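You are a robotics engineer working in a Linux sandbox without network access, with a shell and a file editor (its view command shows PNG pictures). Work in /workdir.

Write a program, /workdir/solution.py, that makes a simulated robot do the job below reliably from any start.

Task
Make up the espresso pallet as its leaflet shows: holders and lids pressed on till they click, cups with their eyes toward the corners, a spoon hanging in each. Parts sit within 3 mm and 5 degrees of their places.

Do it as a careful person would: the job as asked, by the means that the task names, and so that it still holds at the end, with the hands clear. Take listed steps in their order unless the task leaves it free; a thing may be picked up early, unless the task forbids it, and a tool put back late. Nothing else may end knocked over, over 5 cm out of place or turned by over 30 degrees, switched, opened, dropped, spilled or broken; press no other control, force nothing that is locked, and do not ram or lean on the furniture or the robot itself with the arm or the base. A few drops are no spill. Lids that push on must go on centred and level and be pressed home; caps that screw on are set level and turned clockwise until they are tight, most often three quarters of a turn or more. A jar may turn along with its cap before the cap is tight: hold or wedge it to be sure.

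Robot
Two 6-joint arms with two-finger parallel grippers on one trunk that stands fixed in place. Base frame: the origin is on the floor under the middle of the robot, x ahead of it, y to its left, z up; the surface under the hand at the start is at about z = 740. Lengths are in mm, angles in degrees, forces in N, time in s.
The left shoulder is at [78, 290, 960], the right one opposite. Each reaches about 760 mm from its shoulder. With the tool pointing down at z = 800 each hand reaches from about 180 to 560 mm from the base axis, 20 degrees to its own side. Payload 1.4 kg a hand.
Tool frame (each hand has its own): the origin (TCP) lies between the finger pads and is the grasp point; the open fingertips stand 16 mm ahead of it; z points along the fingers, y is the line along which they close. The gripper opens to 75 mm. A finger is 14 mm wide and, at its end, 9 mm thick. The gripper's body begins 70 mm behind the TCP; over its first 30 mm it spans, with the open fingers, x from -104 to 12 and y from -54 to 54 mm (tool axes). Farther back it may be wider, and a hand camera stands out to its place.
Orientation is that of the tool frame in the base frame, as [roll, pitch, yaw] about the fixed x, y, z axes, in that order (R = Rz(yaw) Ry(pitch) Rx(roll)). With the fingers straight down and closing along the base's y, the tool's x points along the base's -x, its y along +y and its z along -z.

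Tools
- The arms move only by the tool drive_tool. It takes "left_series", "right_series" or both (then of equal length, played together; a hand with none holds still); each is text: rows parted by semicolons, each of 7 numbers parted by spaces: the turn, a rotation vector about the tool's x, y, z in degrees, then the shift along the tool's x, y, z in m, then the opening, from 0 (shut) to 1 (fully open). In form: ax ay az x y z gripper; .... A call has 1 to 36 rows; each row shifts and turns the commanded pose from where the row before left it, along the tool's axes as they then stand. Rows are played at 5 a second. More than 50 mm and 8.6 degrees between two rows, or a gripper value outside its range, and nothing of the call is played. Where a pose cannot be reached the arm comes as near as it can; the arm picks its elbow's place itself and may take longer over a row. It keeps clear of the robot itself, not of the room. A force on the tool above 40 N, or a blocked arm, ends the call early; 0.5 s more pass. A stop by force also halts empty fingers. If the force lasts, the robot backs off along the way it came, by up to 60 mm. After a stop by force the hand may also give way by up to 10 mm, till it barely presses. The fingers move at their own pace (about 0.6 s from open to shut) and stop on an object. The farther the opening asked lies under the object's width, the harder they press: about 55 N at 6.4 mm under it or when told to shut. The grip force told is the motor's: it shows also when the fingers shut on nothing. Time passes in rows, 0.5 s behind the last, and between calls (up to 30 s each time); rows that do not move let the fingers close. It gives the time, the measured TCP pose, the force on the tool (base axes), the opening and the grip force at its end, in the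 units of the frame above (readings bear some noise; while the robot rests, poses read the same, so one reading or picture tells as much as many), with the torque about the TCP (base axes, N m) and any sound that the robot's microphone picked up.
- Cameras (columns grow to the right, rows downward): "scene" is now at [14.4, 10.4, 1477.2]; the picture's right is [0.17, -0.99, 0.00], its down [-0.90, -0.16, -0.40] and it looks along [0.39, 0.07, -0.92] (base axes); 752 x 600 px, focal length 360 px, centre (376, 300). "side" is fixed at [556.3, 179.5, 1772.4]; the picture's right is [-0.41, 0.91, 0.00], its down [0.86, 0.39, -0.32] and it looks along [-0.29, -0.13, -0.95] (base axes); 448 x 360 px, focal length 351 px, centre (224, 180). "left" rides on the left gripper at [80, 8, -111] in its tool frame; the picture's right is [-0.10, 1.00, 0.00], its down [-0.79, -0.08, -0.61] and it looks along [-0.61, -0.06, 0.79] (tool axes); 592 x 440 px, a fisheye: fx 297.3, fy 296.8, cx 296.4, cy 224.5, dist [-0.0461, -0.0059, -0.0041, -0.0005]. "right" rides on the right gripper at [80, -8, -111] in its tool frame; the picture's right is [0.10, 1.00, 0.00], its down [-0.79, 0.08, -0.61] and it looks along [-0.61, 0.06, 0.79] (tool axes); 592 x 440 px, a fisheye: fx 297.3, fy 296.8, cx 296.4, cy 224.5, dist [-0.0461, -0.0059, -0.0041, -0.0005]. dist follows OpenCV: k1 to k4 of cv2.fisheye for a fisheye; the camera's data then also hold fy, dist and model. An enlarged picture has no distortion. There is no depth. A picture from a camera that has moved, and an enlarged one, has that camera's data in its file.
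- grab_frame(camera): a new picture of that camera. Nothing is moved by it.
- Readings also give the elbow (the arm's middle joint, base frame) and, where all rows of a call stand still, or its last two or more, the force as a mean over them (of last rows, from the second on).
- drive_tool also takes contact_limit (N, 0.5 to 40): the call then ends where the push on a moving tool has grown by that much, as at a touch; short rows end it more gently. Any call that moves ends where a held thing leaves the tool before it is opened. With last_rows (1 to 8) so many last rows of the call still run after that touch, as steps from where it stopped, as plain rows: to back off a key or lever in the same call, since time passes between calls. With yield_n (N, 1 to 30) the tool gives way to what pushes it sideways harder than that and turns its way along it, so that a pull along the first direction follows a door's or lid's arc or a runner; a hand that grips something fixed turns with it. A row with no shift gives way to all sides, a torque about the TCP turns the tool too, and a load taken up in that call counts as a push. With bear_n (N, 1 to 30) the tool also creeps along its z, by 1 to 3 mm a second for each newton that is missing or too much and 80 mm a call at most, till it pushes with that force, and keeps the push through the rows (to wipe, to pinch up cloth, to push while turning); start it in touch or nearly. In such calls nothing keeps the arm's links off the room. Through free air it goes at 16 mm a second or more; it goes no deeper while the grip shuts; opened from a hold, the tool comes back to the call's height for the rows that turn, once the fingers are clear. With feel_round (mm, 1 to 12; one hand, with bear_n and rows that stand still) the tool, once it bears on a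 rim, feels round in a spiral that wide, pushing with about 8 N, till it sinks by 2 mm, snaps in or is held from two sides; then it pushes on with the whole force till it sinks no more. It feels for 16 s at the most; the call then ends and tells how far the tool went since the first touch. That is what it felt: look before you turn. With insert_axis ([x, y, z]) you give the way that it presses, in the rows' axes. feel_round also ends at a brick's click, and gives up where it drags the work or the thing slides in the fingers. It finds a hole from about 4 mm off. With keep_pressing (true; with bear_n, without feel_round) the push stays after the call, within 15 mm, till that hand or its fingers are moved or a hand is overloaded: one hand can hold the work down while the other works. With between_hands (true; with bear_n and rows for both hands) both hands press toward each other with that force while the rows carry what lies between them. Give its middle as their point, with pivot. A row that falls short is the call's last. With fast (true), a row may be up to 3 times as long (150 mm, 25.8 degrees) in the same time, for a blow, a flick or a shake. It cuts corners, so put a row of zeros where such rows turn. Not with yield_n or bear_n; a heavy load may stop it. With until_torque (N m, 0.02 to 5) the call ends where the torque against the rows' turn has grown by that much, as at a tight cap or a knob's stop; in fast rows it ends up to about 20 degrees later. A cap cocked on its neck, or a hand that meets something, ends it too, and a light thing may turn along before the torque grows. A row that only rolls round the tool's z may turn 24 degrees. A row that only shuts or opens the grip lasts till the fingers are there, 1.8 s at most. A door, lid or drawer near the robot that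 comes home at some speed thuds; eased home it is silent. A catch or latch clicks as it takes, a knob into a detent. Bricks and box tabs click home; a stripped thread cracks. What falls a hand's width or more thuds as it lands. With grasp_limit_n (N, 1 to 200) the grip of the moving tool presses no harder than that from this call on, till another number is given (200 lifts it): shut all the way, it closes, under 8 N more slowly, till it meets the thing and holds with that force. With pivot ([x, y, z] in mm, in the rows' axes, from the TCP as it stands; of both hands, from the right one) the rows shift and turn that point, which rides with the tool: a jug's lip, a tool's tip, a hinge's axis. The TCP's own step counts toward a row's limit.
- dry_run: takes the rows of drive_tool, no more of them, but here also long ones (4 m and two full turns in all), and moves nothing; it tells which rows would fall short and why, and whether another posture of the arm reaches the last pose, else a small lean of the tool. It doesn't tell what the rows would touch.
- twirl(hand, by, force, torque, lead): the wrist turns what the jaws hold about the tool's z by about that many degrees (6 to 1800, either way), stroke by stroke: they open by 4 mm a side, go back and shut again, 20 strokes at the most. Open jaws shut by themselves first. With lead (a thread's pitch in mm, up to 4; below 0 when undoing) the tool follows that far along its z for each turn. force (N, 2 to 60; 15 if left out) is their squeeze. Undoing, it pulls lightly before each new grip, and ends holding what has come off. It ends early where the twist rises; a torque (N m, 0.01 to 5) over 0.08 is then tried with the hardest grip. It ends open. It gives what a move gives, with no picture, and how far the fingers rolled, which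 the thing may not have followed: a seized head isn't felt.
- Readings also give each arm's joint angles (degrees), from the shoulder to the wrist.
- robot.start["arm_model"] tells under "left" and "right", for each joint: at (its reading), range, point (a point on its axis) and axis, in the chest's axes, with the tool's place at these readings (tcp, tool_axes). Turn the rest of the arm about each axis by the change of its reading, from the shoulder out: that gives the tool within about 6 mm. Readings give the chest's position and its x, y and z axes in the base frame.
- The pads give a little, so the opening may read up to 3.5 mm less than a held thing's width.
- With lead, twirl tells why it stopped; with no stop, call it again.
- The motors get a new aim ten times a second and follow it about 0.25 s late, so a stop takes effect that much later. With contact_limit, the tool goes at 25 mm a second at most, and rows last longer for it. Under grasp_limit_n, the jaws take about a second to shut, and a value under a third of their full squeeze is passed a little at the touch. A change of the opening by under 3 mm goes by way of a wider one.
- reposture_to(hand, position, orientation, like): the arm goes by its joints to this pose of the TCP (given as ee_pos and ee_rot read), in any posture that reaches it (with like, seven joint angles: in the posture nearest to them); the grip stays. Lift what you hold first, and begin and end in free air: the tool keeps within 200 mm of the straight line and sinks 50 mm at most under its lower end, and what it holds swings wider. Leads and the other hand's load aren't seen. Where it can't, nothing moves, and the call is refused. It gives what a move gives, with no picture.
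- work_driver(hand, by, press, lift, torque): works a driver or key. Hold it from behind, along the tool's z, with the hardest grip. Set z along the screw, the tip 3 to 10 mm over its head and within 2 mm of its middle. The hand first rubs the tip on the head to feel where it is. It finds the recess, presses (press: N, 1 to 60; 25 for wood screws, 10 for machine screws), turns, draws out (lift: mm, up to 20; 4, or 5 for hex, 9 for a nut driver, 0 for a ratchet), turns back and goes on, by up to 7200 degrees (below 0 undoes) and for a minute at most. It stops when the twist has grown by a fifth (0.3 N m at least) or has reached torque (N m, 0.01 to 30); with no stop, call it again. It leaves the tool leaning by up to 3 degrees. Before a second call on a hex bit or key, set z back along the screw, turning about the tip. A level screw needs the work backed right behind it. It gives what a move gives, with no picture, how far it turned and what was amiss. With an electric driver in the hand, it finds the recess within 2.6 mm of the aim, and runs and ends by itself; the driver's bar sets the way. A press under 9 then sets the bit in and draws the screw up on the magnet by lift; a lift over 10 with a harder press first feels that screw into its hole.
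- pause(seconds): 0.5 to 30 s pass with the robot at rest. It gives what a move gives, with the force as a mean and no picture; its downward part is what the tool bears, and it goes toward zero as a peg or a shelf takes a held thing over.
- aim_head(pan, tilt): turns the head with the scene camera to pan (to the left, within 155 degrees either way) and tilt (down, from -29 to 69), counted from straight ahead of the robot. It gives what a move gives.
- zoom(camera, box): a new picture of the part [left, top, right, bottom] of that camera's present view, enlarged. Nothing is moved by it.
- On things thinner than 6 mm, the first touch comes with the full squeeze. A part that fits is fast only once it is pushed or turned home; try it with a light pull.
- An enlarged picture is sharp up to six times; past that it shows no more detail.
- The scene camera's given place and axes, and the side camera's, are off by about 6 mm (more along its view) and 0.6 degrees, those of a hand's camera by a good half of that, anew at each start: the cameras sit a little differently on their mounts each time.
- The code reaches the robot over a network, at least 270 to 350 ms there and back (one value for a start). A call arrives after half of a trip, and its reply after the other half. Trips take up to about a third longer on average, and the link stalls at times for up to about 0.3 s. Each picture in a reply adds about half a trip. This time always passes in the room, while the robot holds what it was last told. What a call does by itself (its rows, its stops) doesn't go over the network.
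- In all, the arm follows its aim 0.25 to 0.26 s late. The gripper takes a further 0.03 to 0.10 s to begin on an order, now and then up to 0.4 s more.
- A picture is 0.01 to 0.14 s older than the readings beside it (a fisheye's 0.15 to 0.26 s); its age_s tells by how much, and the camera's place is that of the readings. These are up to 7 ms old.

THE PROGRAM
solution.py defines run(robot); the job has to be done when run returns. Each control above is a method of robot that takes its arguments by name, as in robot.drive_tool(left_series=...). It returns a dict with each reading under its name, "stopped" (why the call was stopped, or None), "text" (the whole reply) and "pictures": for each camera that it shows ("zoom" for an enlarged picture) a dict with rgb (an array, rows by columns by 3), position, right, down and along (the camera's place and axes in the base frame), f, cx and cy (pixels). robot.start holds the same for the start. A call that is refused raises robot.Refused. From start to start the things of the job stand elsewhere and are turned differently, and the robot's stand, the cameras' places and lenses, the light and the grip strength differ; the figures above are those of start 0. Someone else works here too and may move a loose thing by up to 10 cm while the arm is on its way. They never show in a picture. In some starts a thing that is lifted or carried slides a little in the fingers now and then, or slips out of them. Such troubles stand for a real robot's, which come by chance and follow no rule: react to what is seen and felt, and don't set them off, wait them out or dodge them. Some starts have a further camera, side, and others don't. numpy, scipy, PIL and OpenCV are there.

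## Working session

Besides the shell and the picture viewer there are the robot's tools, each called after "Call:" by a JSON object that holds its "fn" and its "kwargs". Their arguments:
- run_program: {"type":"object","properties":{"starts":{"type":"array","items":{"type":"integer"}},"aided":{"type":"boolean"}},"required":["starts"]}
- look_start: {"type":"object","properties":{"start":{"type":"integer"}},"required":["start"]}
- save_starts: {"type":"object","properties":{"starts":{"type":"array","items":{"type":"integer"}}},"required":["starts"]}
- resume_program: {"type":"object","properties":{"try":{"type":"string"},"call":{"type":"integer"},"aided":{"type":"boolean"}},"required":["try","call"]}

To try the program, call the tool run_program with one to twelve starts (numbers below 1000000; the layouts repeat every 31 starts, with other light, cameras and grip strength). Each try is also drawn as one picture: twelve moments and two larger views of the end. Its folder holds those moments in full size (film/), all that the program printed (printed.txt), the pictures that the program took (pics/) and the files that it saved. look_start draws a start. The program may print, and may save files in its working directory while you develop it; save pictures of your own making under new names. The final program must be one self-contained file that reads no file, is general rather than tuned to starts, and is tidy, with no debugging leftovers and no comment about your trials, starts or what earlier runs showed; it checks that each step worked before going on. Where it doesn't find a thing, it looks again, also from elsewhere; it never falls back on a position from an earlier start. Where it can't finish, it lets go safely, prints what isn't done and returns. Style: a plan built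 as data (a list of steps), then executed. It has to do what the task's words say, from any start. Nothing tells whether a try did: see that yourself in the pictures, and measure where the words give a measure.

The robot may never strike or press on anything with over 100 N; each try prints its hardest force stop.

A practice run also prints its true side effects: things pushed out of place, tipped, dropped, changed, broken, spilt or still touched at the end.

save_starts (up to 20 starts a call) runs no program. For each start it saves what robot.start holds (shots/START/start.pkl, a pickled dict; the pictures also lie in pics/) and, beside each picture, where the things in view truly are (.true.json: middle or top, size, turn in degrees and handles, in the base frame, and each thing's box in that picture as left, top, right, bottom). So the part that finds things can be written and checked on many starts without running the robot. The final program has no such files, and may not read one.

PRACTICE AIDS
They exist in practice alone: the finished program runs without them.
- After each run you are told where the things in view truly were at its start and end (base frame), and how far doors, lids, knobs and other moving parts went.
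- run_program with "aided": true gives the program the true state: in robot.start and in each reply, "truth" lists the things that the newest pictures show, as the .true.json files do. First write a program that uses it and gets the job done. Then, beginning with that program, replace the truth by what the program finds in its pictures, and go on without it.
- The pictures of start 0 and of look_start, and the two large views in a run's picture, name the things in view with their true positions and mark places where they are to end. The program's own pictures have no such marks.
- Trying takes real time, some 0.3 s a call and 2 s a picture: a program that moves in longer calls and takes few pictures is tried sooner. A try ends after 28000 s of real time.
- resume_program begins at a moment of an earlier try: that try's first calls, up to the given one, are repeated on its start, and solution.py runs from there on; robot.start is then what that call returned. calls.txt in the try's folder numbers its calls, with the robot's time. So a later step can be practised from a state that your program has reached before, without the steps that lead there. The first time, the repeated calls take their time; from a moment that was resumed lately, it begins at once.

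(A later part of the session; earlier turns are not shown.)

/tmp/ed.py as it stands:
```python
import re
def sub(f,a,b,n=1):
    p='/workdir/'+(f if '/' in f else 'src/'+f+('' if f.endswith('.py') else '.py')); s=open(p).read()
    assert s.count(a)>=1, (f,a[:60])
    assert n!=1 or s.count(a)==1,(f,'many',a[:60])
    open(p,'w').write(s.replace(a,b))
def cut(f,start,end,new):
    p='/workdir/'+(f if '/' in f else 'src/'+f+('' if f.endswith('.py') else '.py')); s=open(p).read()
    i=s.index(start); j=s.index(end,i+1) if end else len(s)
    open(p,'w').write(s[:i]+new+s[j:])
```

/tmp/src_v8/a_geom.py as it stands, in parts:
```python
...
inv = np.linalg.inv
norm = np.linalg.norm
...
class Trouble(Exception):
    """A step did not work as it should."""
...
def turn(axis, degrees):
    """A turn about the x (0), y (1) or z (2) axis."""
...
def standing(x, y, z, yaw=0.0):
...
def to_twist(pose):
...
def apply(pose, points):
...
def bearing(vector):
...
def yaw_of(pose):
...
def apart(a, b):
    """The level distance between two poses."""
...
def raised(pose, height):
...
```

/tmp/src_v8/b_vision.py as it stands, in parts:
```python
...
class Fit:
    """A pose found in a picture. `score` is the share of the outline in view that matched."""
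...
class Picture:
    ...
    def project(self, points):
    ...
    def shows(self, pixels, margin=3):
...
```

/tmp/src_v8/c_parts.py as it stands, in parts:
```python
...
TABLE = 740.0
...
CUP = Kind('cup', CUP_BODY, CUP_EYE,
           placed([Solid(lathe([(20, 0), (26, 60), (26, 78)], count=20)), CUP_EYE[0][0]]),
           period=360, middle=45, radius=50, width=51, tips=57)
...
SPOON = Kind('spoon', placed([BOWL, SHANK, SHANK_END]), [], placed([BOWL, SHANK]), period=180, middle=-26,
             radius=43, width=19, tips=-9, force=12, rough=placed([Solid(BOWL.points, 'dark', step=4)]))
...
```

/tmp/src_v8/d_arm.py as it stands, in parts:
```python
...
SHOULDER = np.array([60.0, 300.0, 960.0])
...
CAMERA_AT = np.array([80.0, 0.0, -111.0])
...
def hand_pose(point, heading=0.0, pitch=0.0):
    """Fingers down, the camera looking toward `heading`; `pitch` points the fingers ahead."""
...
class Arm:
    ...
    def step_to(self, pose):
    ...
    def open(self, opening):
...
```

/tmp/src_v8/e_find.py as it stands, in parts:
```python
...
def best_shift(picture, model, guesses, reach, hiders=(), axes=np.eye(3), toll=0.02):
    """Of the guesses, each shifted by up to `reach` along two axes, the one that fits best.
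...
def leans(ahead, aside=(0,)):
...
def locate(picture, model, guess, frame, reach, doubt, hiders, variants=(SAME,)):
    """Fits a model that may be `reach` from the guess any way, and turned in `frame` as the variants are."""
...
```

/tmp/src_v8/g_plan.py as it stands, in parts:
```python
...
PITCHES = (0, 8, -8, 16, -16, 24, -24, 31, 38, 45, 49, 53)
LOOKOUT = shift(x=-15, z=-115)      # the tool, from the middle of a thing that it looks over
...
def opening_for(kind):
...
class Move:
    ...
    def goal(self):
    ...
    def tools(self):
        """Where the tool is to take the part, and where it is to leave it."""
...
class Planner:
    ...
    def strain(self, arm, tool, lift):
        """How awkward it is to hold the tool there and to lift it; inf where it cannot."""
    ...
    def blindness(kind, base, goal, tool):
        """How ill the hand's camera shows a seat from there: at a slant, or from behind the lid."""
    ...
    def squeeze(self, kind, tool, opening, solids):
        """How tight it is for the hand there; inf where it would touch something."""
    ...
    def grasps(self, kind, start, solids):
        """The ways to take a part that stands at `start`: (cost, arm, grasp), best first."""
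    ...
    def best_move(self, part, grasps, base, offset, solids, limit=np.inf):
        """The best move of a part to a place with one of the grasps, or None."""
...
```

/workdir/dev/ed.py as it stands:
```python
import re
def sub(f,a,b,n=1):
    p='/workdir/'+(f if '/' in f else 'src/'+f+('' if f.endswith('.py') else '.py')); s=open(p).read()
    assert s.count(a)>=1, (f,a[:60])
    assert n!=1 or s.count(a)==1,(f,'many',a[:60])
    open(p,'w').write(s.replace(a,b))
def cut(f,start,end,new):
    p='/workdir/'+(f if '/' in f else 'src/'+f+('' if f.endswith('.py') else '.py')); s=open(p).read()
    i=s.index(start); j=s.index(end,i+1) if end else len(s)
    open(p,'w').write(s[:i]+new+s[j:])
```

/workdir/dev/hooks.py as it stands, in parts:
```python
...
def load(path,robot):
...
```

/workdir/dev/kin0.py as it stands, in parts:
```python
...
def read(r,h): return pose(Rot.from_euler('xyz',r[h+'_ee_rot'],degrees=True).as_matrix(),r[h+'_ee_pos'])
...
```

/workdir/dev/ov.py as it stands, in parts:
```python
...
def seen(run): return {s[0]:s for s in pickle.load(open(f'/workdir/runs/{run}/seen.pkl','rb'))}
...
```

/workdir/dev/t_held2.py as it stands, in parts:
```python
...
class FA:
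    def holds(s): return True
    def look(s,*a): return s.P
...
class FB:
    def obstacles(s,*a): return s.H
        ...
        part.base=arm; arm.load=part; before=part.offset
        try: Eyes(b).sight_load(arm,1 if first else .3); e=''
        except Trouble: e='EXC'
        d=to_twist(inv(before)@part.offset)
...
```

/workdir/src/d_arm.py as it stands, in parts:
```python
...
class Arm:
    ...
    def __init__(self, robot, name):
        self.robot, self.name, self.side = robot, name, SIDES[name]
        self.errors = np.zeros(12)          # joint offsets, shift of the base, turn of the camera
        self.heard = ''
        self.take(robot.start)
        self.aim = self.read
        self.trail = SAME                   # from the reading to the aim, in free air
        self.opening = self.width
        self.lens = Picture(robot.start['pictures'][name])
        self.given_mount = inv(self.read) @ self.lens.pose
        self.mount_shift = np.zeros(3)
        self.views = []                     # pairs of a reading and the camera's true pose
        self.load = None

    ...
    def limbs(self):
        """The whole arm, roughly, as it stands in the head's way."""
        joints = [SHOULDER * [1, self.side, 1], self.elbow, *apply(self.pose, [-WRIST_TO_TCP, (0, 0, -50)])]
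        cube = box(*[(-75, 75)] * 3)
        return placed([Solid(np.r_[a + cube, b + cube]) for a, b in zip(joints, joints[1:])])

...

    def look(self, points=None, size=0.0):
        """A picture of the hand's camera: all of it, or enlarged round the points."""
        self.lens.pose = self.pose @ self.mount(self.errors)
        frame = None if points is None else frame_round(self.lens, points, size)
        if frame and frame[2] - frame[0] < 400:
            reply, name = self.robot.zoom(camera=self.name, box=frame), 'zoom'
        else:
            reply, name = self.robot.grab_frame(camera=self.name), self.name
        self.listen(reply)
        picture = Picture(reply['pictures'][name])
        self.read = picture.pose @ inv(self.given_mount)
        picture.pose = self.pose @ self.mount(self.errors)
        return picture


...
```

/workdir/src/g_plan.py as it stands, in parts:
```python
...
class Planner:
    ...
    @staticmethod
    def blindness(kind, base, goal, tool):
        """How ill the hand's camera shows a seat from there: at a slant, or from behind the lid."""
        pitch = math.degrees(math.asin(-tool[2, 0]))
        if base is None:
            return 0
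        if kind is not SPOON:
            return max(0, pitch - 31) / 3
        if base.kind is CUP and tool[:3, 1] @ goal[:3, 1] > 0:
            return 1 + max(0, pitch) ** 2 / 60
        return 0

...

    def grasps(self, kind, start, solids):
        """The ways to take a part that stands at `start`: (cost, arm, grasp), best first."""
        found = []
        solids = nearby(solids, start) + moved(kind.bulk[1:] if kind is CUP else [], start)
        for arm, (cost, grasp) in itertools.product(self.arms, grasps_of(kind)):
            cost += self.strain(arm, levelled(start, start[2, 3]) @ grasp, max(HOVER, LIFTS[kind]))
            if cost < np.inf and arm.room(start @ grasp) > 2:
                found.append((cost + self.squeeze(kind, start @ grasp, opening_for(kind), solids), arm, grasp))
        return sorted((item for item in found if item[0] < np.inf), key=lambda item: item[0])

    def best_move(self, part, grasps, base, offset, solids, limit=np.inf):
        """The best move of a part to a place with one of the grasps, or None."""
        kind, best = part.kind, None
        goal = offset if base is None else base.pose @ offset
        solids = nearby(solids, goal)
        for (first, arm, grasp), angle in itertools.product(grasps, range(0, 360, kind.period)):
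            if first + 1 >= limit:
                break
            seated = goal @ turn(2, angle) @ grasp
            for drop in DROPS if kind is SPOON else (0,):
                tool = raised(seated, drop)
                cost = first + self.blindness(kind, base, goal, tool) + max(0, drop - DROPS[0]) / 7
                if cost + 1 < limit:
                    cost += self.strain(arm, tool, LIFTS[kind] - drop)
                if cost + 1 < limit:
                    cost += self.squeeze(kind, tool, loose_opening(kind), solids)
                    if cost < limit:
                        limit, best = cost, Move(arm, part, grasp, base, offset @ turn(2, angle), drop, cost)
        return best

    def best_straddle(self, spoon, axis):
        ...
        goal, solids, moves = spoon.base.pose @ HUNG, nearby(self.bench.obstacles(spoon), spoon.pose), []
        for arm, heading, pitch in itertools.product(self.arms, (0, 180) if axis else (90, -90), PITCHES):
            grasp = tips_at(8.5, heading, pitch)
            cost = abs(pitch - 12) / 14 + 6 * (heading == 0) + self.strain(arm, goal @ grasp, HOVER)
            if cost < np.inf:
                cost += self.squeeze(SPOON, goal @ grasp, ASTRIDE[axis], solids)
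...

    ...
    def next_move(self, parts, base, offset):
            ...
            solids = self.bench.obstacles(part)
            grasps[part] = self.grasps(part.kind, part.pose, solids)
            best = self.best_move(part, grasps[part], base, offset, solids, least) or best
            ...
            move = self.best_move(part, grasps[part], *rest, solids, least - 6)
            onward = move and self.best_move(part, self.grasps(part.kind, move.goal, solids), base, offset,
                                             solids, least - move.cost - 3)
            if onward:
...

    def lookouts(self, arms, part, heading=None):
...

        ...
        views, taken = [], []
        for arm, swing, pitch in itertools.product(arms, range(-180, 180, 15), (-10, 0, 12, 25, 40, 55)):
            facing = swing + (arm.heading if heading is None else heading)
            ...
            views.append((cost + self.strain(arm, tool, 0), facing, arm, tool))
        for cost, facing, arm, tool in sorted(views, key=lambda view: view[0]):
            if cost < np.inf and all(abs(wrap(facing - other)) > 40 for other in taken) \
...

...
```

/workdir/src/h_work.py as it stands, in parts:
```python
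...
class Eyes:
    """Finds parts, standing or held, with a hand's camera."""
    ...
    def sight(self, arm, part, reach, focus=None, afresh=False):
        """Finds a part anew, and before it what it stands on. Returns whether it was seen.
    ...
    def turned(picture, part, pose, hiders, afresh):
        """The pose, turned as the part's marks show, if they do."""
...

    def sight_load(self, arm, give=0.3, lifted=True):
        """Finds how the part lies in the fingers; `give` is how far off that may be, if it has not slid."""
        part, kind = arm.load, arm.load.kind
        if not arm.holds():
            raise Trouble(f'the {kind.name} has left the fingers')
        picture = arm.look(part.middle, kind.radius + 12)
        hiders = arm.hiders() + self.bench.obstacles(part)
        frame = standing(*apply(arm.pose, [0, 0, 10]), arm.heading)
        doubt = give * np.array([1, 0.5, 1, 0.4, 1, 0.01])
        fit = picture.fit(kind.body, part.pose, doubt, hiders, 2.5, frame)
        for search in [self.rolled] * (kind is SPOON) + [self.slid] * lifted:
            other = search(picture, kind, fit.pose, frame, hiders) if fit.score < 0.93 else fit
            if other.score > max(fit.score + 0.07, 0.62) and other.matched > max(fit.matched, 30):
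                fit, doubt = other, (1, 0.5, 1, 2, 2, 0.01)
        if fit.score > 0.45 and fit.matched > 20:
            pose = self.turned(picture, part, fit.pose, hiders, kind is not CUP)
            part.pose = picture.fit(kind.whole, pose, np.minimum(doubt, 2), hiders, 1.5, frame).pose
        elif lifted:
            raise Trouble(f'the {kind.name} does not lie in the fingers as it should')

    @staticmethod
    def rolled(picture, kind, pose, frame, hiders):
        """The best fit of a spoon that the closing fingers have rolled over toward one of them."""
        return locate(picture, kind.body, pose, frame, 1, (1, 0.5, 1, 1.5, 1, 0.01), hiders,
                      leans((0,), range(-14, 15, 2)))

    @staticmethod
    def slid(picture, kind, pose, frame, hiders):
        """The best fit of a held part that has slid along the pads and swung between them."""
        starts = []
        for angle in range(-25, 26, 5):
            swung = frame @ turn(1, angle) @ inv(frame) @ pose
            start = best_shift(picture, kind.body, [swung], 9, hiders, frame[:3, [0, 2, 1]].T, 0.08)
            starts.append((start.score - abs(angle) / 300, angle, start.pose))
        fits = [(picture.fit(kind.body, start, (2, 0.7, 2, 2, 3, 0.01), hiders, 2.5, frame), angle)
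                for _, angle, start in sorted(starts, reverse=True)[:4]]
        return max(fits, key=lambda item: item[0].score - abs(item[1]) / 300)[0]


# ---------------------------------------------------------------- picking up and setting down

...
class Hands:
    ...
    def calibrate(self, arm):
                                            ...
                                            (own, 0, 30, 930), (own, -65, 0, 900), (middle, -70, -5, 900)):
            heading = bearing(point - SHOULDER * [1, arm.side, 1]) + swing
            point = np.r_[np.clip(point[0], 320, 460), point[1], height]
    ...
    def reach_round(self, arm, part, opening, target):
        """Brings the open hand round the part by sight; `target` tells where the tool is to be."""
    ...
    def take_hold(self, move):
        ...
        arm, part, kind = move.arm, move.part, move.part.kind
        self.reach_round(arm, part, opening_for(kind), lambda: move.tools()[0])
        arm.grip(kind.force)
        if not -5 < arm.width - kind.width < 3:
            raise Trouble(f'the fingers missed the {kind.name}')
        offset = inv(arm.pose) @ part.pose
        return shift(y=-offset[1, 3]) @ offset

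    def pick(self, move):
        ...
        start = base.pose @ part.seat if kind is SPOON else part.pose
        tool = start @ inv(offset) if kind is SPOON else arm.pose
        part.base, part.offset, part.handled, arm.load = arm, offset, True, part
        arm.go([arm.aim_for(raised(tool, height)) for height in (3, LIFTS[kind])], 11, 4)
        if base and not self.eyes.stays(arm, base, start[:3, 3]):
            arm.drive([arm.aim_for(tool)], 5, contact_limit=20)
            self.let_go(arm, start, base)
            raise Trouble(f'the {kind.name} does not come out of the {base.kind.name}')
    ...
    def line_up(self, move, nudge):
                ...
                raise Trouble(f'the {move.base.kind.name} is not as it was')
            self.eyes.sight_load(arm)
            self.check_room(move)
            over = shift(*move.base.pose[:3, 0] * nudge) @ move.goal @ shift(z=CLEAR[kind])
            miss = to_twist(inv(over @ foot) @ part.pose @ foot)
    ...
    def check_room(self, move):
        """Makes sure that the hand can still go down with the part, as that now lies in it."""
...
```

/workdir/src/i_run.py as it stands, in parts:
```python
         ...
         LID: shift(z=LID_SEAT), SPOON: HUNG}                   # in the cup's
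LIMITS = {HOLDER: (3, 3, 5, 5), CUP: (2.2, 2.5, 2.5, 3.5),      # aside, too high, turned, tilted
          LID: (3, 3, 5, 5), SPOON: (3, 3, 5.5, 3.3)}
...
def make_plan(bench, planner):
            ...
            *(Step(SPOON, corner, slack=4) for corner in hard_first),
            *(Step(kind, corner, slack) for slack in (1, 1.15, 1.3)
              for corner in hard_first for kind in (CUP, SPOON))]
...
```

```bash
cd /workdir; cat > /tmp/e2.py <<'E'
exec(open('/workdir/dev/ed.py').read())
cut('h_work','    def sight_load(','# ---------------------------------------------------------------- picking','''    def sight_load(self, arm, give=0.3, lifted=True):
        """Finds how the part lies in the fingers; `give` is how far off that may be, if it has not slid.

        Returns whether it was seen.
        """
        part, kind = arm.load, arm.load.kind
        if not arm.holds():
            raise Trouble(f'the {kind.name} has left the fingers')
        picture = arm.look(part.middle, kind.radius + 12)
        hiders = arm.hiders() + self.bench.obstacles(part)
        frame = standing(*apply(arm.pose, [0, 0, 10]), arm.heading)
        doubt = give * np.array([1, 0.5, 1, 0.4, 1, 0.01])
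        fit = picture.fit(kind.body, part.pose, doubt, hiders, 2.5, frame)
        for search in [self.rolled] * (kind is SPOON) + [self.slid] * lifted:
            other = search(picture, kind, fit.pose, frame, hiders) if fit.score < 0.93 else fit
            if other.score > max(fit.score + 0.07, 0.58) and other.matched > max(fit.matched, 30):
                fit, doubt = other, (1, 0.5, 1, 2, 2, 0.01)
        if fit.score < 0.45 or fit.matched < 20:
            return False
        pose = self.turned(picture, part, fit.pose, hiders, kind is not CUP)
        part.pose = picture.fit(kind.whole, pose, np.minimum(doubt, 2), hiders, 1.5, frame).pose
        return True

    @staticmethod
    def rolled(picture, kind, pose, frame, hiders):
        """The best fit of a spoon that the closing fingers have rolled over toward one of them."""
        return locate(picture, kind.body, pose, frame, 1, (1, 0.5, 1, 1.5, 1, 0.01), hiders,
                      leans((0,), range(-14, 15, 2)))

    @staticmethod
    def slid(picture, kind, pose, frame, hiders):
        """The best fit of a held part that has slid along the pads and swung between them."""
        def merit(fit):
            change = to_twist(inv(frame) @ fit.pose @ inv(pose) @ frame)
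            return fit.score - norm(change[:3]) / 80 - norm(change[3:]) / 300

        swings = [frame @ swing @ inv(frame) @ pose for swing in leans(range(-24, 25, 4))]
        starts = [best_shift(picture, kind.body, [swung], 9, hiders, frame[:3, [0, 2, 1]].T, 0.08) for swung in swings]
        starts = sorted(starts, key=merit)[-4:] + [Fit(swung) for swung in swings[5:8]]
        return max((picture.fit(kind.body, start.pose, (1.5, 0.7, 1.5, 2, 3, 0.01), hiders, 2.5, frame)
                    for start in starts), key=merit)


''')
sub('dev/t_held2.py',"try: Eyes(b).sight_load(arm,1 if first else .3); e=''\n        except Trouble: e='EXC'","e='' if Eyes(b).sight_load(arm,(1 if kind is SPOON else 3) if first else .3) else 'EXC'")
E
python3 /tmp/e2.py; export OMP_NUM_THREADS=1 OPENBLAS_NUM_THREADS=1; (timeout 550 python3 dev/t_held2.py spoon 022_start67 022_start65 021_start38 022_start42 > /tmp/a.txt &  (for k in cup lid holder; do timeout 180 python3 dev/t_held2.py $k 022_start41 021_start62 020_start63 019_start31 019_start36 2>&1; done) > /tmp/b.txt; wait); cat /tmp/a.txt /tmp/b.txt | sed 's/start//; s/  */ /g' | cut -c1-260 | grep '\[\|EXC\|Error'
```

```text
67 549: 0.95[-0.3 0.2 0.3 -2.8 0.1] 0.95 0.93 0.93
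67 672: 0.94[-0.4 0. -0.8 -6.5 -1.9] 0.95 0.94 0.94[-0.5 -0.1 -0. 0.1 3.8] 0.94 0.93 0.94[ 0.1 -0.1 0.5 0.2 2.8]
67 852: 0.93[-0.4 0.2 -0.1 -4.3 -0.4] 0.92 0.91 0.91
67 1052: 0.92[-0.4 0.3 0.6 -1.4 0.1] 0.95 0.92 0.94 0.94
67 1196: 0.95[ 1.3 0.1 -0.8 7.8 -0.8] 0.84 0.95
67 1270: 0.95[ 0.1 0.2 -0.2 2.3 -1.5] 0.97 0.96
67 1455: 0.97[0.7 0.1 0.8 0.1 0.1] 0.95 0.96 0.95
67 1633: 0.95[ 1.1 0. 1.4 -8. 0.8] 0.94 0.91 0.95[ 0.4 -0. -0.3 0.2 4.3] 0.93 0.95[-0.7 -0. 0.6 0.1 2.2]
65 474: 0.54EXC 0.96[ 0.1 0.4 0.2 -2.2 0.1] 0.94
65 595: 0.87[ 0.1 0.3 0.3 -3.4 -0.2] 0.95 0.95 0.94 0.91 0.93[ 0.1 0. -0.1 0.3 3.2] 0.89 0.95
65 688: 0.92[-0.9 -0.4 -0.6 7. -1.4] 0.95 0.86[-0.3 0.7 -0.5 -1.3 2.8] 0.96[ 1.7 -1. -1.2 0.6 2.8] 0.94 0.95[ 0.4 0.1 -0.5 -1.6 11. ] 0.89 0.67[-1.1 0.3 -1.2 -0.7 1. ] 0.72
65 776: 0.93[ 0.5 -0.3 1.1 0.2 0. ] 0.98 0.96
65 844: 0.90[ 0.4 0.3 1. -2.4 -0.3] 0.96 0.94 0.95 0.96
38 166: 0.66[ 0.4 0.3 0.7 4.6 -0.3] 0.97 0.95 0.95 0.89[ 0.7 -0. 0.9 -0.1 1.4] 0.93[-0.9 -0. -0.8 -1. 14.9] 0.93 0.94 0.92
42 507: 0.96[ 0.1 0.3 -0.1 3.3 0.5] 0.97 0.94
42 628: 0.90[ 0.2 0.5 0.6 -2.7 -0.3] 0.96 0.98 0.91[ 0.2 -0. -0. 0.4 5.8] 0.90
42 764: 0.90[-0.3 0.4 -0.4 1.6 -0.4] 0.97 0.92
42 820: 0.95[-0.1 0.1 -0.2 -1.8 0.8] 0.94 0.90
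42 879: 0.93[ 0.2 0.4 -0.1 2.1 -0.8] 0.98 0.94 0.97 0.92
41 203: 0.83 0.86[-4.5 -0.2 1.1 -0.1 3.2] 0.88 0.89
41 233: 0.91 0.89[ 1.6 1.5 0.4 1.5 -0.5] 0.92
41 300: 0.81[ 0.1 0.3 1.6 0.3 -0.5] 0.74[ 5.7 1.7 0.9 1.2 -3.9] 0.82
62 106: 0.69[-0.7 0.3 1. 0.2 -0. ] 0.81 0.83 0.83 0.83
31 481: 0.86[-1. 1.1 0.4 0.1 0.4] 0.82[ 0. -0.1 -0.1 -0.1 0. ] 0.88 0.88 0.86
31 514: 0.90[ 0.5 1. -0.7 0.2 -0.2] 0.91 0.90
31 540: 0.83[ 0.6 1.5 -0.2 0.3 0. ] 0.86 0.85 0.86
36 198: 0.83[-0.9 0.2 1.4 0.1 0.2] 0.82 0.84
36 265: 0.75[-1.2 1. -0.4 0.2 -0.2] 0.92[ 1.9 -0.5 0.2 0.2 -0.3] 0.89 0.91
36 296: 0.74[ 2.4 1.9 0.8 0.4 -0.2] 0.77 0.81
41 329: 0.78[1.4 2.1 0.6 0.2 0. ] 1.00 1.00 1.00 1.00
41 417: 0.99[-0.1 -1. -0.3 0.1 -0. ] 1.00[-0. -0.1 -0.2 -0.1 -0. ] 1.00 1.00
41 460: 1.00[ 0.1 -0.8 0.3 -0.1 0.1] 0.96[-0.1 0.2 -0.3 0. 0. ] 0.87
63 211: 1.00 0.99 0.99 0.99 0.83[-0. -0. -0. 0.1 0.1] 0.99[-0. 0. 0.1 -0. -0. ] 0.85[-0. 0. -0.1 0. 0. ] 0.99[ 0. -0. 0. 0. 0.] 0.99 1.00
36 331: 1.00 0.90[-0. 0. 0. -0. -0.] 0.90 0.87 0.91
36 418: 0.59[ 0.5 -0.1 1. 0.2 0.1] 0.72 0.69 0.62
36 474: 0.82[ 0.6 -0.3 1. -0. 0. ] 0.78
36 538: 0.78[ 1.4 0.5 0.5 0.1 -0.4] 0.76 0.76 0.40[ 2.1 1.7 5.2 10.5 -17.3] 0.39
36 681: 0.98[ 0.4 -0. -0.2 0.1 -0.1] 0.98
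36 708: 0.96[ 0.4 1. 0.2 0. -0.1] 0.95
63 98: 0.80 0.90[ 0.1 0. -4.7 1.8 -2.2] 0.91
31 117: 0.92[ 1.3 0.2 -0.3 -0.1 -0.2] 0.91 0.90 0.91 0.90
31 364: 0.89 0.93 0.94 0.93 0.95 0.93 0.93 0.83[-0.4 0.7 -6.5 0.8 0.2]
36 94: 0.89[ 1.6 0.4 0.2 -0.2 0.2] 0.88 0.92 0.93 0.93
```

```bash
cd /workdir; cat > /tmp/e3.py <<'E'
exec(open('/workdir/dev/ed.py').read())
sub('h_work','''        self.reach_round(arm, part, opening_for(kind), lambda: move.tools()[0])
''','''        self.reach_round(arm, part, opening_for(kind), lambda: move.tools()[0])
        for _ in range(3 * (kind is SPOON)):
            if not self.eyes.sight(arm, part, 3) or abs((inv(arm.pose) @ part.pose)[1, 3]) < 0.7:
                break
            arm.step_to(move.tools()[0])
''')
sub('h_work','''        tool = start @ inv(offset) if kind is SPOON else arm.pose
        part.base, part.offset, part.handled, arm.load = arm, offset, True, part
''','''        part.base, part.offset, part.handled, arm.load = arm, offset, True, part
        if kind is SPOON:
            self.eyes.sight_load(arm, 1, lifted=False)
        tool = start @ inv(part.offset) if kind is SPOON else arm.pose
''')
sub('h_work','''            self.eyes.sight_load(arm)
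            self.check_room(move)
''','''            if not self.eyes.sight_load(arm):
                raise Trouble(f'the {kind.name} does not lie in the fingers as it should')
            self.check_room(move)
''')
sub('g_plan','''    def blindness(kind, base, goal, tool):''','''    def blindness(kind, base, tool):''')
sub('g_plan','tool[:3, 1] @ goal[:3, 1] > 0','tool[:3, 1] @ base.pose[:3, 1] > 0')
sub('g_plan','self.blindness(kind, base, goal, tool)','self.blindness(kind, base, tool)')
sub('g_plan','''    def grasps(self, kind, start, solids):
        """The ways to take a part that stands at `start`: (cost, arm, grasp), best first."""''','''    def grasps(self, kind, start, solids, base=None):
        """The ways to take a part that stands at `start` on that base: (cost, arm, grasp), best first."""''')
sub('g_plan','''                found.append((cost + self.squeeze(''','''                cost += 2 * self.blindness(kind, base, start @ grasp)
                found.append((cost + self.squeeze(''')
sub('g_plan','self.grasps(part.kind, part.pose, solids)','self.grasps(part.kind, part.pose, solids, part.base)')
sub('g_plan','''            onward = move and self.best_move(part, self.grasps(part.kind, move.goal, solids), base, offset,
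                                             solids, least - move.cost - 3)''','''            onward = move and self.best_move(part, self.grasps(part.kind, move.goal, solids, move.base),
                                             base, offset, solids, least - move.cost - 3)''')
sub('g_plan','(0, 180) if axis else (90, -90), PITCHES):','(180,) if axis else (90, -90), PITCHES[:-2]):')
sub('g_plan',' + 6 * (heading == 0)','')
cut('g_plan','        for arm, swing, pitch in itertools.product(arms, range(-180','        for cost, facing, arm, tool in sorted','''        for arm, swing, pitch, lean in itertools.product(arms, range(-180, 180, 15), (-10, 0, 12, 25, 40, 55),
                                                         (0, 18, 36)):
            facing = swing + (arm.heading if heading is None else heading)
            tool = hand_pose(part.middle, facing, pitch) @ LOOKOUT
            tool = raised(tool, max(0, TABLE + 125 - tool[2, 3]))
            outward = standing(*apply(tool, CAMERA_AT), bearing(part.middle - arm.shoulder))
            tool = outward @ turn(1, -lean) @ inv(outward) @ tool
            cost = abs(swing) / 70 + abs(pitch - 25 * hung) / 15 + lean / 12 + min(apart(arm.pose, tool), 300) / 100
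            if cup:
                behind = math.cos(math.radians(facing - yaw_of(cup.pose)))
                cost += max(14 * (behind + 0.6), -3 * (behind + 0.6)) if hung \\
                    else max(0, behind - 0.2) * (4 + pitch / 6)
            if not lean or arm.would_see(tool, part.middle):
                views.append((cost + self.strain(arm, tool, 0), facing, arm, tool))
''')
sub('d_arm','''        self.errors = np.zeros(12)  ''','''        self.shoulder = SHOULDER * [1, self.side, 1]
        self.errors = np.zeros(12)  ''')
sub('d_arm','joints = [SHOULDER * [1, self.side, 1], self.elbow','joints = [self.shoulder, self.elbow')
sub('h_work','point - SHOULDER * [1, arm.side, 1]','point - arm.shoulder')
sub('d_arm','''    def look(self, points=None, size=0.0):
        """A picture of the hand's''','''    def would_see(self, tool, point):
        """Whether the point would lie well within the camera's view from that pose of the tool."""
        self.lens.pose = tool @ self.given_mount
        return self.lens.shows(self.lens.project(point), 80)

    def look(self, points=None, size=0.0):
        """A picture of the hand's''')
sub('i_run','CUP: (2.2, 2.5, 2.5, 3.5),  ','CUP: (3, 3, 2.5, 3.5),      ')
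sub('i_run','(1, 1.15, 1.3)','(1, 1.2, 1.5)')
E
python3 /tmp/e3.py; cat dev/t_plan.py; grep -n "sight_load\|_load" dev/hooks.py dev/t_mock.py
```

```text
exec(open('/workdir/dev/lib.py').read())
def hp(g): return f"{wrap(heading_of(g)):.0f}/{math.degrees(-math.asin(g[2,0])):.0f}"
def az(p,v): return bearing(apply(inv(p.pose if p.kind is CUP else p.base.pose),apply(v,CAMERA_AT))-[37,0,0])
for n in map(int,sys.argv[1:]):
    F=Mosaic(n); J=Job(F); B=J.bench; Pn=J.planner; L=pickle.load(open(f'/workdir/mosaic/{n}.pkl','rb'))
    t=[t for t in truth(n) if 'plate' in t['name']][0]['centre']; d=shift(*(np.array(t[:2])-L[0][1][:2,3]))
    for nm,p in L:
        if nm!='spoon': next(q for q in B.things if q.lost and q.kind.name==nm).rest(d@p,None)
    B.learn_table()
    for a in J.arms: a.read=hand_pose((260,470*a.side,1000),20*a.side); a.reaches=lambda t:True
    t0=time.process_time(); plan=make_plan(B,Pn); out=f'{n}'; last=None
    for k,st in enumerate(plan[:26]):
        kind=st.kind
        if kind is PLATE:
            mo=Pn.plate_shift()
            if mo is not None:
                m=Pn.best_shove([p for p in B.parts if p.base is B.plate],mo); out+=f' SLIDE {mo[:2,3].round()} {m and (m.arm.name,hp(m.grasp),round(m.cost))}'; B.plate.pose=mo@B.plate.pose
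            continue
        if kind is not last and k<19: out+=f' {time.process_time()-t0:.0f}s\n  {kind.name if k<18 else "check"}:'; t0=time.process_time(); last=kind
        if k>=18:
            p=J.part_at(kind,st.corner)
            if p is None: out+=' MISSING'; continue
            if kind is CUP: m=Pn.best_shove([J.part_at(LID,st.corner)],SAME); out+=f' [tw {m and round(m.cost)}'
            else:
                m=Pn.next_move([p],*J.place_for(st)); out+=f' re {m.arm.name[0]}{hp(inv(p.base.pose)@m.tools()[1])}/{m.drop}({m.cost:.0f})' if m else ' re NONE'
                for ax in (0,1):
                    m=Pn.best_straddle(p,ax); out+=f' S{m.arm.name[0]}{hp(m.grasp)}({m.cost:.0f})' if m else ' SNONE'
                out+=' az '+','.join(f'{a.name[0]}{az(p,v):.0f}/{hp(v).split("/")[1]}' for a,v in itertools.islice(Pn.lookouts(J.arms,p),2))+']'
            continue
        for _ in range(3):
            if J.part_at(kind,st.corner): J.part_at(kind,st.corner).wanted=True; out+=';'; break
            base,off=J.place_for(st); m=J.choose(Pn.next_move,[p for p in B.all_of(kind) if not p.wanted],base,off)
            if not m: out+=' NONE'; break
            a=m.arm; out+=f' {a.name[0]}{hp(m.grasp)}'+(f'/{m.drop}' if m.drop>2 else '')+(f'H{wrap(heading_of(m.tools()[1])-yaw_of(m.base.pose)):.0f}{m.base.kind.name[0]}' if kind is SPOON else '')+f'({m.cost:.0f})'
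            try:
                a.opening=a.width=opening_for(kind); T=raised(m.part.pose@m.grasp,HOVER); v=next(Pn.lookouts([a],m.part,heading_of(T)),None)
                if v is None: out+='!V'
                else: Pn.way(a,v[1]); a.read=v[1]
                Pn.way(a,T); a.read=raised(m.part.pose@m.grasp,LIFTS[kind]); m.part.rest(raised(m.part.pose,LIFTS[kind]),a); a.load=m.part; a.opening=a.width=kind.width
                T=raised(m.goal,LIFTS[kind])@m.grasp; Pn.way(a,T); a.read=T; J.hands.check_room(m)
            except Trouble as e: out+='!'+str(e)[:12]
            a.load=None; m.part.rest(m.goal,m.base)
            if m.base and next(Pn.lookouts(J.arms,m.part),None) is None: out+='!v'
    print(out,f'{time.process_time()-t0:.0f}s',flush=True)
dev/hooks.py:50:def _load(s,a,k,r,pre):
dev/hooks.py:56:wrap_method(Eyes,'sight_load',_load,4)
dev/hooks.py:96:        def persistent_load(s,p): return KINDS[p[1]] if p[0]=='kind' else robot if p[0]=='robot' else globals()[p[1]]
dev/t_mock.py:41:def sight_load(s,arm,give=0):
dev/t_mock.py:43:Eyes.refit=refit; Eyes.sight_load=sight_load; Eyes.stays=lambda *a:True; Eyes.strays=lambda *a:0; Arm.look=lambda *a:None; Bench.call_roll=lambda *a:True
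```

```bash
cd /workdir; wc -l src/*; cat src/i_run.py
```

```text
   113 src/a_geom.py
   306 src/b_vision.py
   166 src/c_parts.py
   333 src/d_arm.py
   109 src/e_find.py
   127 src/f_bench.py
   299 src/g_plan.py
   428 src/h_work.py
   275 src/i_run.py
  2156 total


# ---------------------------------------------------------------- the job

SEATS = {HOLDER: turn(2, 45), CUP: shift(z=HOLDER_FLOOR),       # in a corner's frame
         LID: shift(z=LID_SEAT), SPOON: HUNG}                   # in the cup's
LIMITS = {HOLDER: (3, 3, 5, 5), CUP: (3, 3, 2.5, 3.5),          # aside, too high, turned, tilted
          LID: (3, 3, 5, 5), SPOON: (3, 3, 5.5, 3.3)}
TRIES, MENDS = 9, 3


@dataclass
class Step:
    """See to it that this corner of the plate has its part of this kind, sitting as it should."""
    kind: Kind
    corner: int = 0
    slack: float = 1.0              # the limits are taken so many times

    def __str__(self):
        return 'the plate' if self.kind is PLATE else f'the {self.kind.name} at corner {self.corner + 1}'


def make_plan(bench, planner):
    """The leaflet's steps, corner by corner, and then rounds that set the cups and spoons straight.

    The eye that is easiest to reach gets its spoon last, so that the others may pass through it.
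    """
    places = [bench.plate.pose @ corner @ SEATS[CUP] for corner in CORNERS]
    near_first = sorted(range(4), key=lambda corner: places[corner][0, 3])
    built = bench.board + bulk_of(part for part in bench.parts if part.kind not in SEATS)
    built += [piece for place in places for piece in moved(CUP.bulk + moved(LID.bulk, SEATS[LID]), place)]
    hardships = [planner.hardship(bench.all_of(SPOON), Part(CUP, place), built) for place in places]
    hard_first = sorted(range(4), key=lambda corner: -hardships[corner])
    return [Step(HOLDER, near_first[-1]), Step(PLATE),
            *(Step(HOLDER, corner) for corner in near_first[::-1]),
            *(Step(CUP, corner) for corner in near_first),
            *(Step(LID, corner) for corner in near_first),
            *(Step(SPOON, corner, slack=4) for corner in hard_first),
            *(Step(kind, corner, slack) for slack in (1, 1.2, 1.5)
              for corner in hard_first for kind in (CUP, SPOON))]


class Job:
    """Carries out the steps, and copes with what goes wrong in them."""

    def __init__(self, robot):
        self.bench = Bench(robot)
        self.hands = Hands(robot, self.bench)
        self.arms, self.eyes, self.planner = self.hands.arms, self.hands.eyes, self.hands.planner
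        self.faults = {str(Step(kind, corner)): 'is not in place' for kind in SEATS for corner in range(4)}

    def prepare(self):
        """Finds the things, and learns how far the arms' readings are off."""
        bench = self.bench
        for arm in self.arms:
            self.hands.park(arm)
        bench.search(bench.head)
        if bench.plate.lost:
            self.find_lost()
        for arm in self.arms:
            self.hands.calibrate(arm)
        bench.board = moved(BOARD, shift(*np.mean([arm.errors[6:9] for arm in self.arms], 0)))
        bench.learn_table()
        self.find_lost()

    def find_lost(self):
        """Looks for what is lost: with the head, and then with each hand from several places."""
        bench = self.bench
        for (x, y), arm in itertools.product(((0, 0), (330, 40), (330, 260), (470, 40), (450, 300), (260, 170)),
                                             self.arms):
            if any(part.lost for part in bench.things if part.kind not in (LEAFLET, SPOON)):
                view = self.planner.overlook(arm, (x, y * arm.side, 960), 0) if x else None
                if view is not None:
                    self.hands.travel(arm, view)
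                    bench.search(arm, arm.hiders(), 0.55)
                bench.search(bench.head, self.hands.limbs(), 0.5 if x > 400 else 0.62)
        if bench.plate.lost:
            raise Trouble('the plate is not to be seen')

    def recover(self):
        """Frees the hands, and finds what has fallen or been moved."""
        spoons = [arm.load for arm in self.arms if arm.load and arm.load.kind is SPOON]
        for arm in sorted(self.arms, key=lambda a: a.load is None):
            self.hands.empty(arm)
        self.bench.level()
        self.bench.call_roll(self.bench.head, self.hands.limbs())
        self.find_lost()
        for spoon in spoons:
            self.find_hanging(spoon)

    def find_hanging(self, spoon):
        """Looks whether a spoon that has left the fingers has slid into a slot at either end of its way."""
        for base, seat in self.hands.ends:
            if spoon.lost and not base.root.lost:
                spoon.seat = seat
                spoon.rest(base.pose @ seat, base)
                with contextlib.suppress(Trouble):
                    self.survey(spoon)

    def part_at(self, kind, corner):
        plate = self.bench.plate
        return next((part for part in self.bench.all_of(kind)
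                     if part.root is plate and apart(part.pose, plate.pose @ CORNERS[corner]) < 50), None)

    def place_for(self, step):
        """What the step's part is to sit on, and where on that."""
        if step.kind in (HOLDER, CUP):
            return self.bench.plate, CORNERS[step.corner] @ SEATS[step.kind]
        cup = self.part_at(CUP, step.corner)
        if cup is None:
            raise Trouble('its cup is not in place')
        return cup, SEATS[step.kind]

    def survey(self, part):
        """Looks how a part sits on its base, from other sides if need be."""
        seen = False
        for arm, view in itertools.islice(self.planner.lookouts(self.arms, part), 3):
            self.hands.travel(arm, view)
            seen |= self.eyes.sight(arm, part, 14, afresh=True)
            if seen and (part.marks_seen or part.kind is not CUP):
                break
        if not seen and not part.fast:
            part.rest(levelled(part.pose, TABLE), None)
            part.lost = True
            raise Trouble(f'the {part.kind.name} is not in its place')
        self.hands.surveyed.add(part)

    def inspect(self, step):
        """What is wrong with the step's part, or None."""
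        kind = step.kind
        if kind is PLATE:
            clear = self.bench.plate.handled or self.planner.plate_shift() is None
            return None if clear else 'is too near the robot'
        part, seat = self.part_at(kind, step.corner), self.place_for(step)[1]
        if part is None:
            return 'is not in place'
        if part not in self.hands.surveyed:
            self.survey(part)
        if kind in (HOLDER, LID) and not part.fast:
            return 'has not clicked'
        miss = inv(seat) @ part.offset
        x, y, z = apply(miss, [0, 0, kind.middle]) - [0, 0, kind.middle]
        misses = math.hypot(x, y), abs(z), abs(wrap(yaw_of(miss), kind.period)), tilt_of(miss)
        fault = next((f'is {word} by {value:.1f} {measure}' for word, measure, value, limit in zip(
            ('aside', 'too high or low', 'turned', 'tilted'), ('mm', 'mm', 'degrees', 'degrees'),
            misses, LIMITS[kind]) if value > limit * step.slack), None)
        if part.fast:
            part.offset = seat @ turn(2, yaw_of(miss))
        elif kind is CUP and not fault:
            part.offset = seat @ levelled(miss, 0)
        part.wanted = True
        return fault

    def choose(self, find, *args):
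        """The best move that `find` gives and the robot's own body is not in the way of, or None."""
        for _ in range(12):
            move = find(*args)
            blocked = [(move.arm, tool, np.inf) for tool in (move.tools() if move else ())
                       if move.arm.body_room(tool) < 25 and not move.arm.reaches(tool)]
            if not blocked:
                return move
            self.planner.shunned += blocked
        return None

    def shove(self, part, motion):
        """Shifts or turns a part where it stands, by one of the parts that are fast on it."""
        handles = [other for other in self.bench.parts if other.base is part and other.fast]
        move = self.choose(self.planner.best_shove, handles, motion)
        if move is None:
            raise Trouble(f'no hand can shift the {part.kind.name}')
        self.planner.shunned.append((move.arm, move.tools()[0], 1))
        self.hands.shove(move, motion)

    def straighten(self, spoon):
        """Sets a hanging spoon upright. Returns whether it leant, and a hand could get there."""
        lean = abs(lean_of(spoon, spoon.base.pose))
        axis = int(lean[0] < max(1.8, 0.5 * lean[1]))
        move = self.choose(self.planner.best_straddle, spoon, axis) if lean[axis] > 1.8 else None
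        if move:
            self.planner.shunned.append((move.arm, move.tools()[1], 0.3))
            self.hands.straighten(move, axis)
        return move is not None

    def bring(self, parts, base, seat, wary):
        """Makes the next move that brings one of the parts to its seat. If `wary`, first calls the roll."""
        bench, move = self.bench, parts and self.choose(self.planner.next_move, parts, base, seat)
        if not move:
            return False
        arm, part, kind, tools = move.arm, move.part, move.part.kind, move.tools()
        try:
            if part not in self.hands.surveyed:
                for _, view in itertools.islice(self.planner.lookouts([arm], part, heading_of(tools[0])), 1):
                    arm.opening = opening_for(kind)
                    self.hands.travel(arm, view)
                    if wary and not (bench.call_roll(arm, arm.hiders())
                                     and bench.call_roll(bench.head, self.hands.limbs())):
                        raise Trouble('something has been moved')
                    before = part.pose
                    self.eyes.sight(arm, part, 14, afresh=part.base is None)
                    if abs(yaw_of(inv(before) @ part.pose)) > 8:
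                        return True
            part.wanted = False
            self.hands.pick(move)
            self.hands.set_down(move)
        except Trouble:
            self.planner.shunned.append((arm, tools[arm.load is not None], 2.5))
            raise
        if move.base not in (None, base):
            self.survey(part)
        return True

    def mend(self, step, wary):
        """Makes the next move toward the step's end."""
        bench, kind = self.bench, step.kind
        if kind is PLATE:
            return self.shove(bench.plate, self.planner.plate_shift())
        there, (base, seat) = self.part_at(kind, step.corner), self.place_for(step)
        if there and kind is CUP and self.part_at(LID, step.corner):
            return self.shove(there, levelled(base.pose @ seat, 0) @ inv(levelled(there.pose, 0)))
        if there and kind is SPOON and self.straighten(there):
            return None
        free = [there] if there else [part for part in bench.all_of(kind) if not part.wanted]
        if not (self.bring(free, base, seat, wary)
                or (kind is SPOON and not there and self.bring(bench.all_of(kind), base, seat, wary))):
            raise Trouble(f'no {kind.name} can be brought there')
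        return None

    def carry_out(self, step):
        """Checks and mends till the step is done. Returns whether the next steps can follow."""
        troubles, troubled, mends = [], False, 0
        for attempt in range(TRIES):
            try:
                if troubled:
                    self.recover()
                troubled = False
                self.bench.level()
                self.faults[str(step)] = 'could not be checked'
                fault = self.faults[str(step)] = self.inspect(step)
                there = self.part_at(step.kind, step.corner)
                if not fault or mends == MENDS or (there and there.fast) or attempt == TRIES - 1:
                    break
                mends += there is not None
                self.bench.level()
                self.mend(step, wary=attempt < 3)
            except Trouble as trouble:
                print(f'Trouble with {step}: {trouble}.')
                troubles.append(str(trouble))
                troubled = True
                if troubles[-3:] == troubles[-1:] * 3:
                    break
        if troubled:
            self.recover()
        return step.kind in (PLATE, SPOON) or self.part_at(step.kind, step.corner) is not None

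    def finish(self):
        """Lets go of whatever is held, takes the hands away, and tells how things stand."""
        for arm in sorted(self.arms, key=lambda a: a.load is None):
            try:
                self.hands.empty(arm)
            except Trouble as trouble:
                print(f'The {arm.name} arm could not be taken away: {trouble}.')
        faults = [f'{what} {fault}' for what, fault in self.faults.items() if fault and what != str(Step(PLATE))]
        print('Not done: ' + '; '.join(faults) + '.' if faults else 'The pallet is made up.')


def run(robot):
    job = Job(robot)
    try:
        job.prepare()
        for step in make_plan(job.bench, job.planner):
            if not job.carry_out(step):
                raise Trouble(f'{step} could not be placed')
    except Trouble as trouble:
        print(f'Stopped: {trouble}.')
    job.finish()
```

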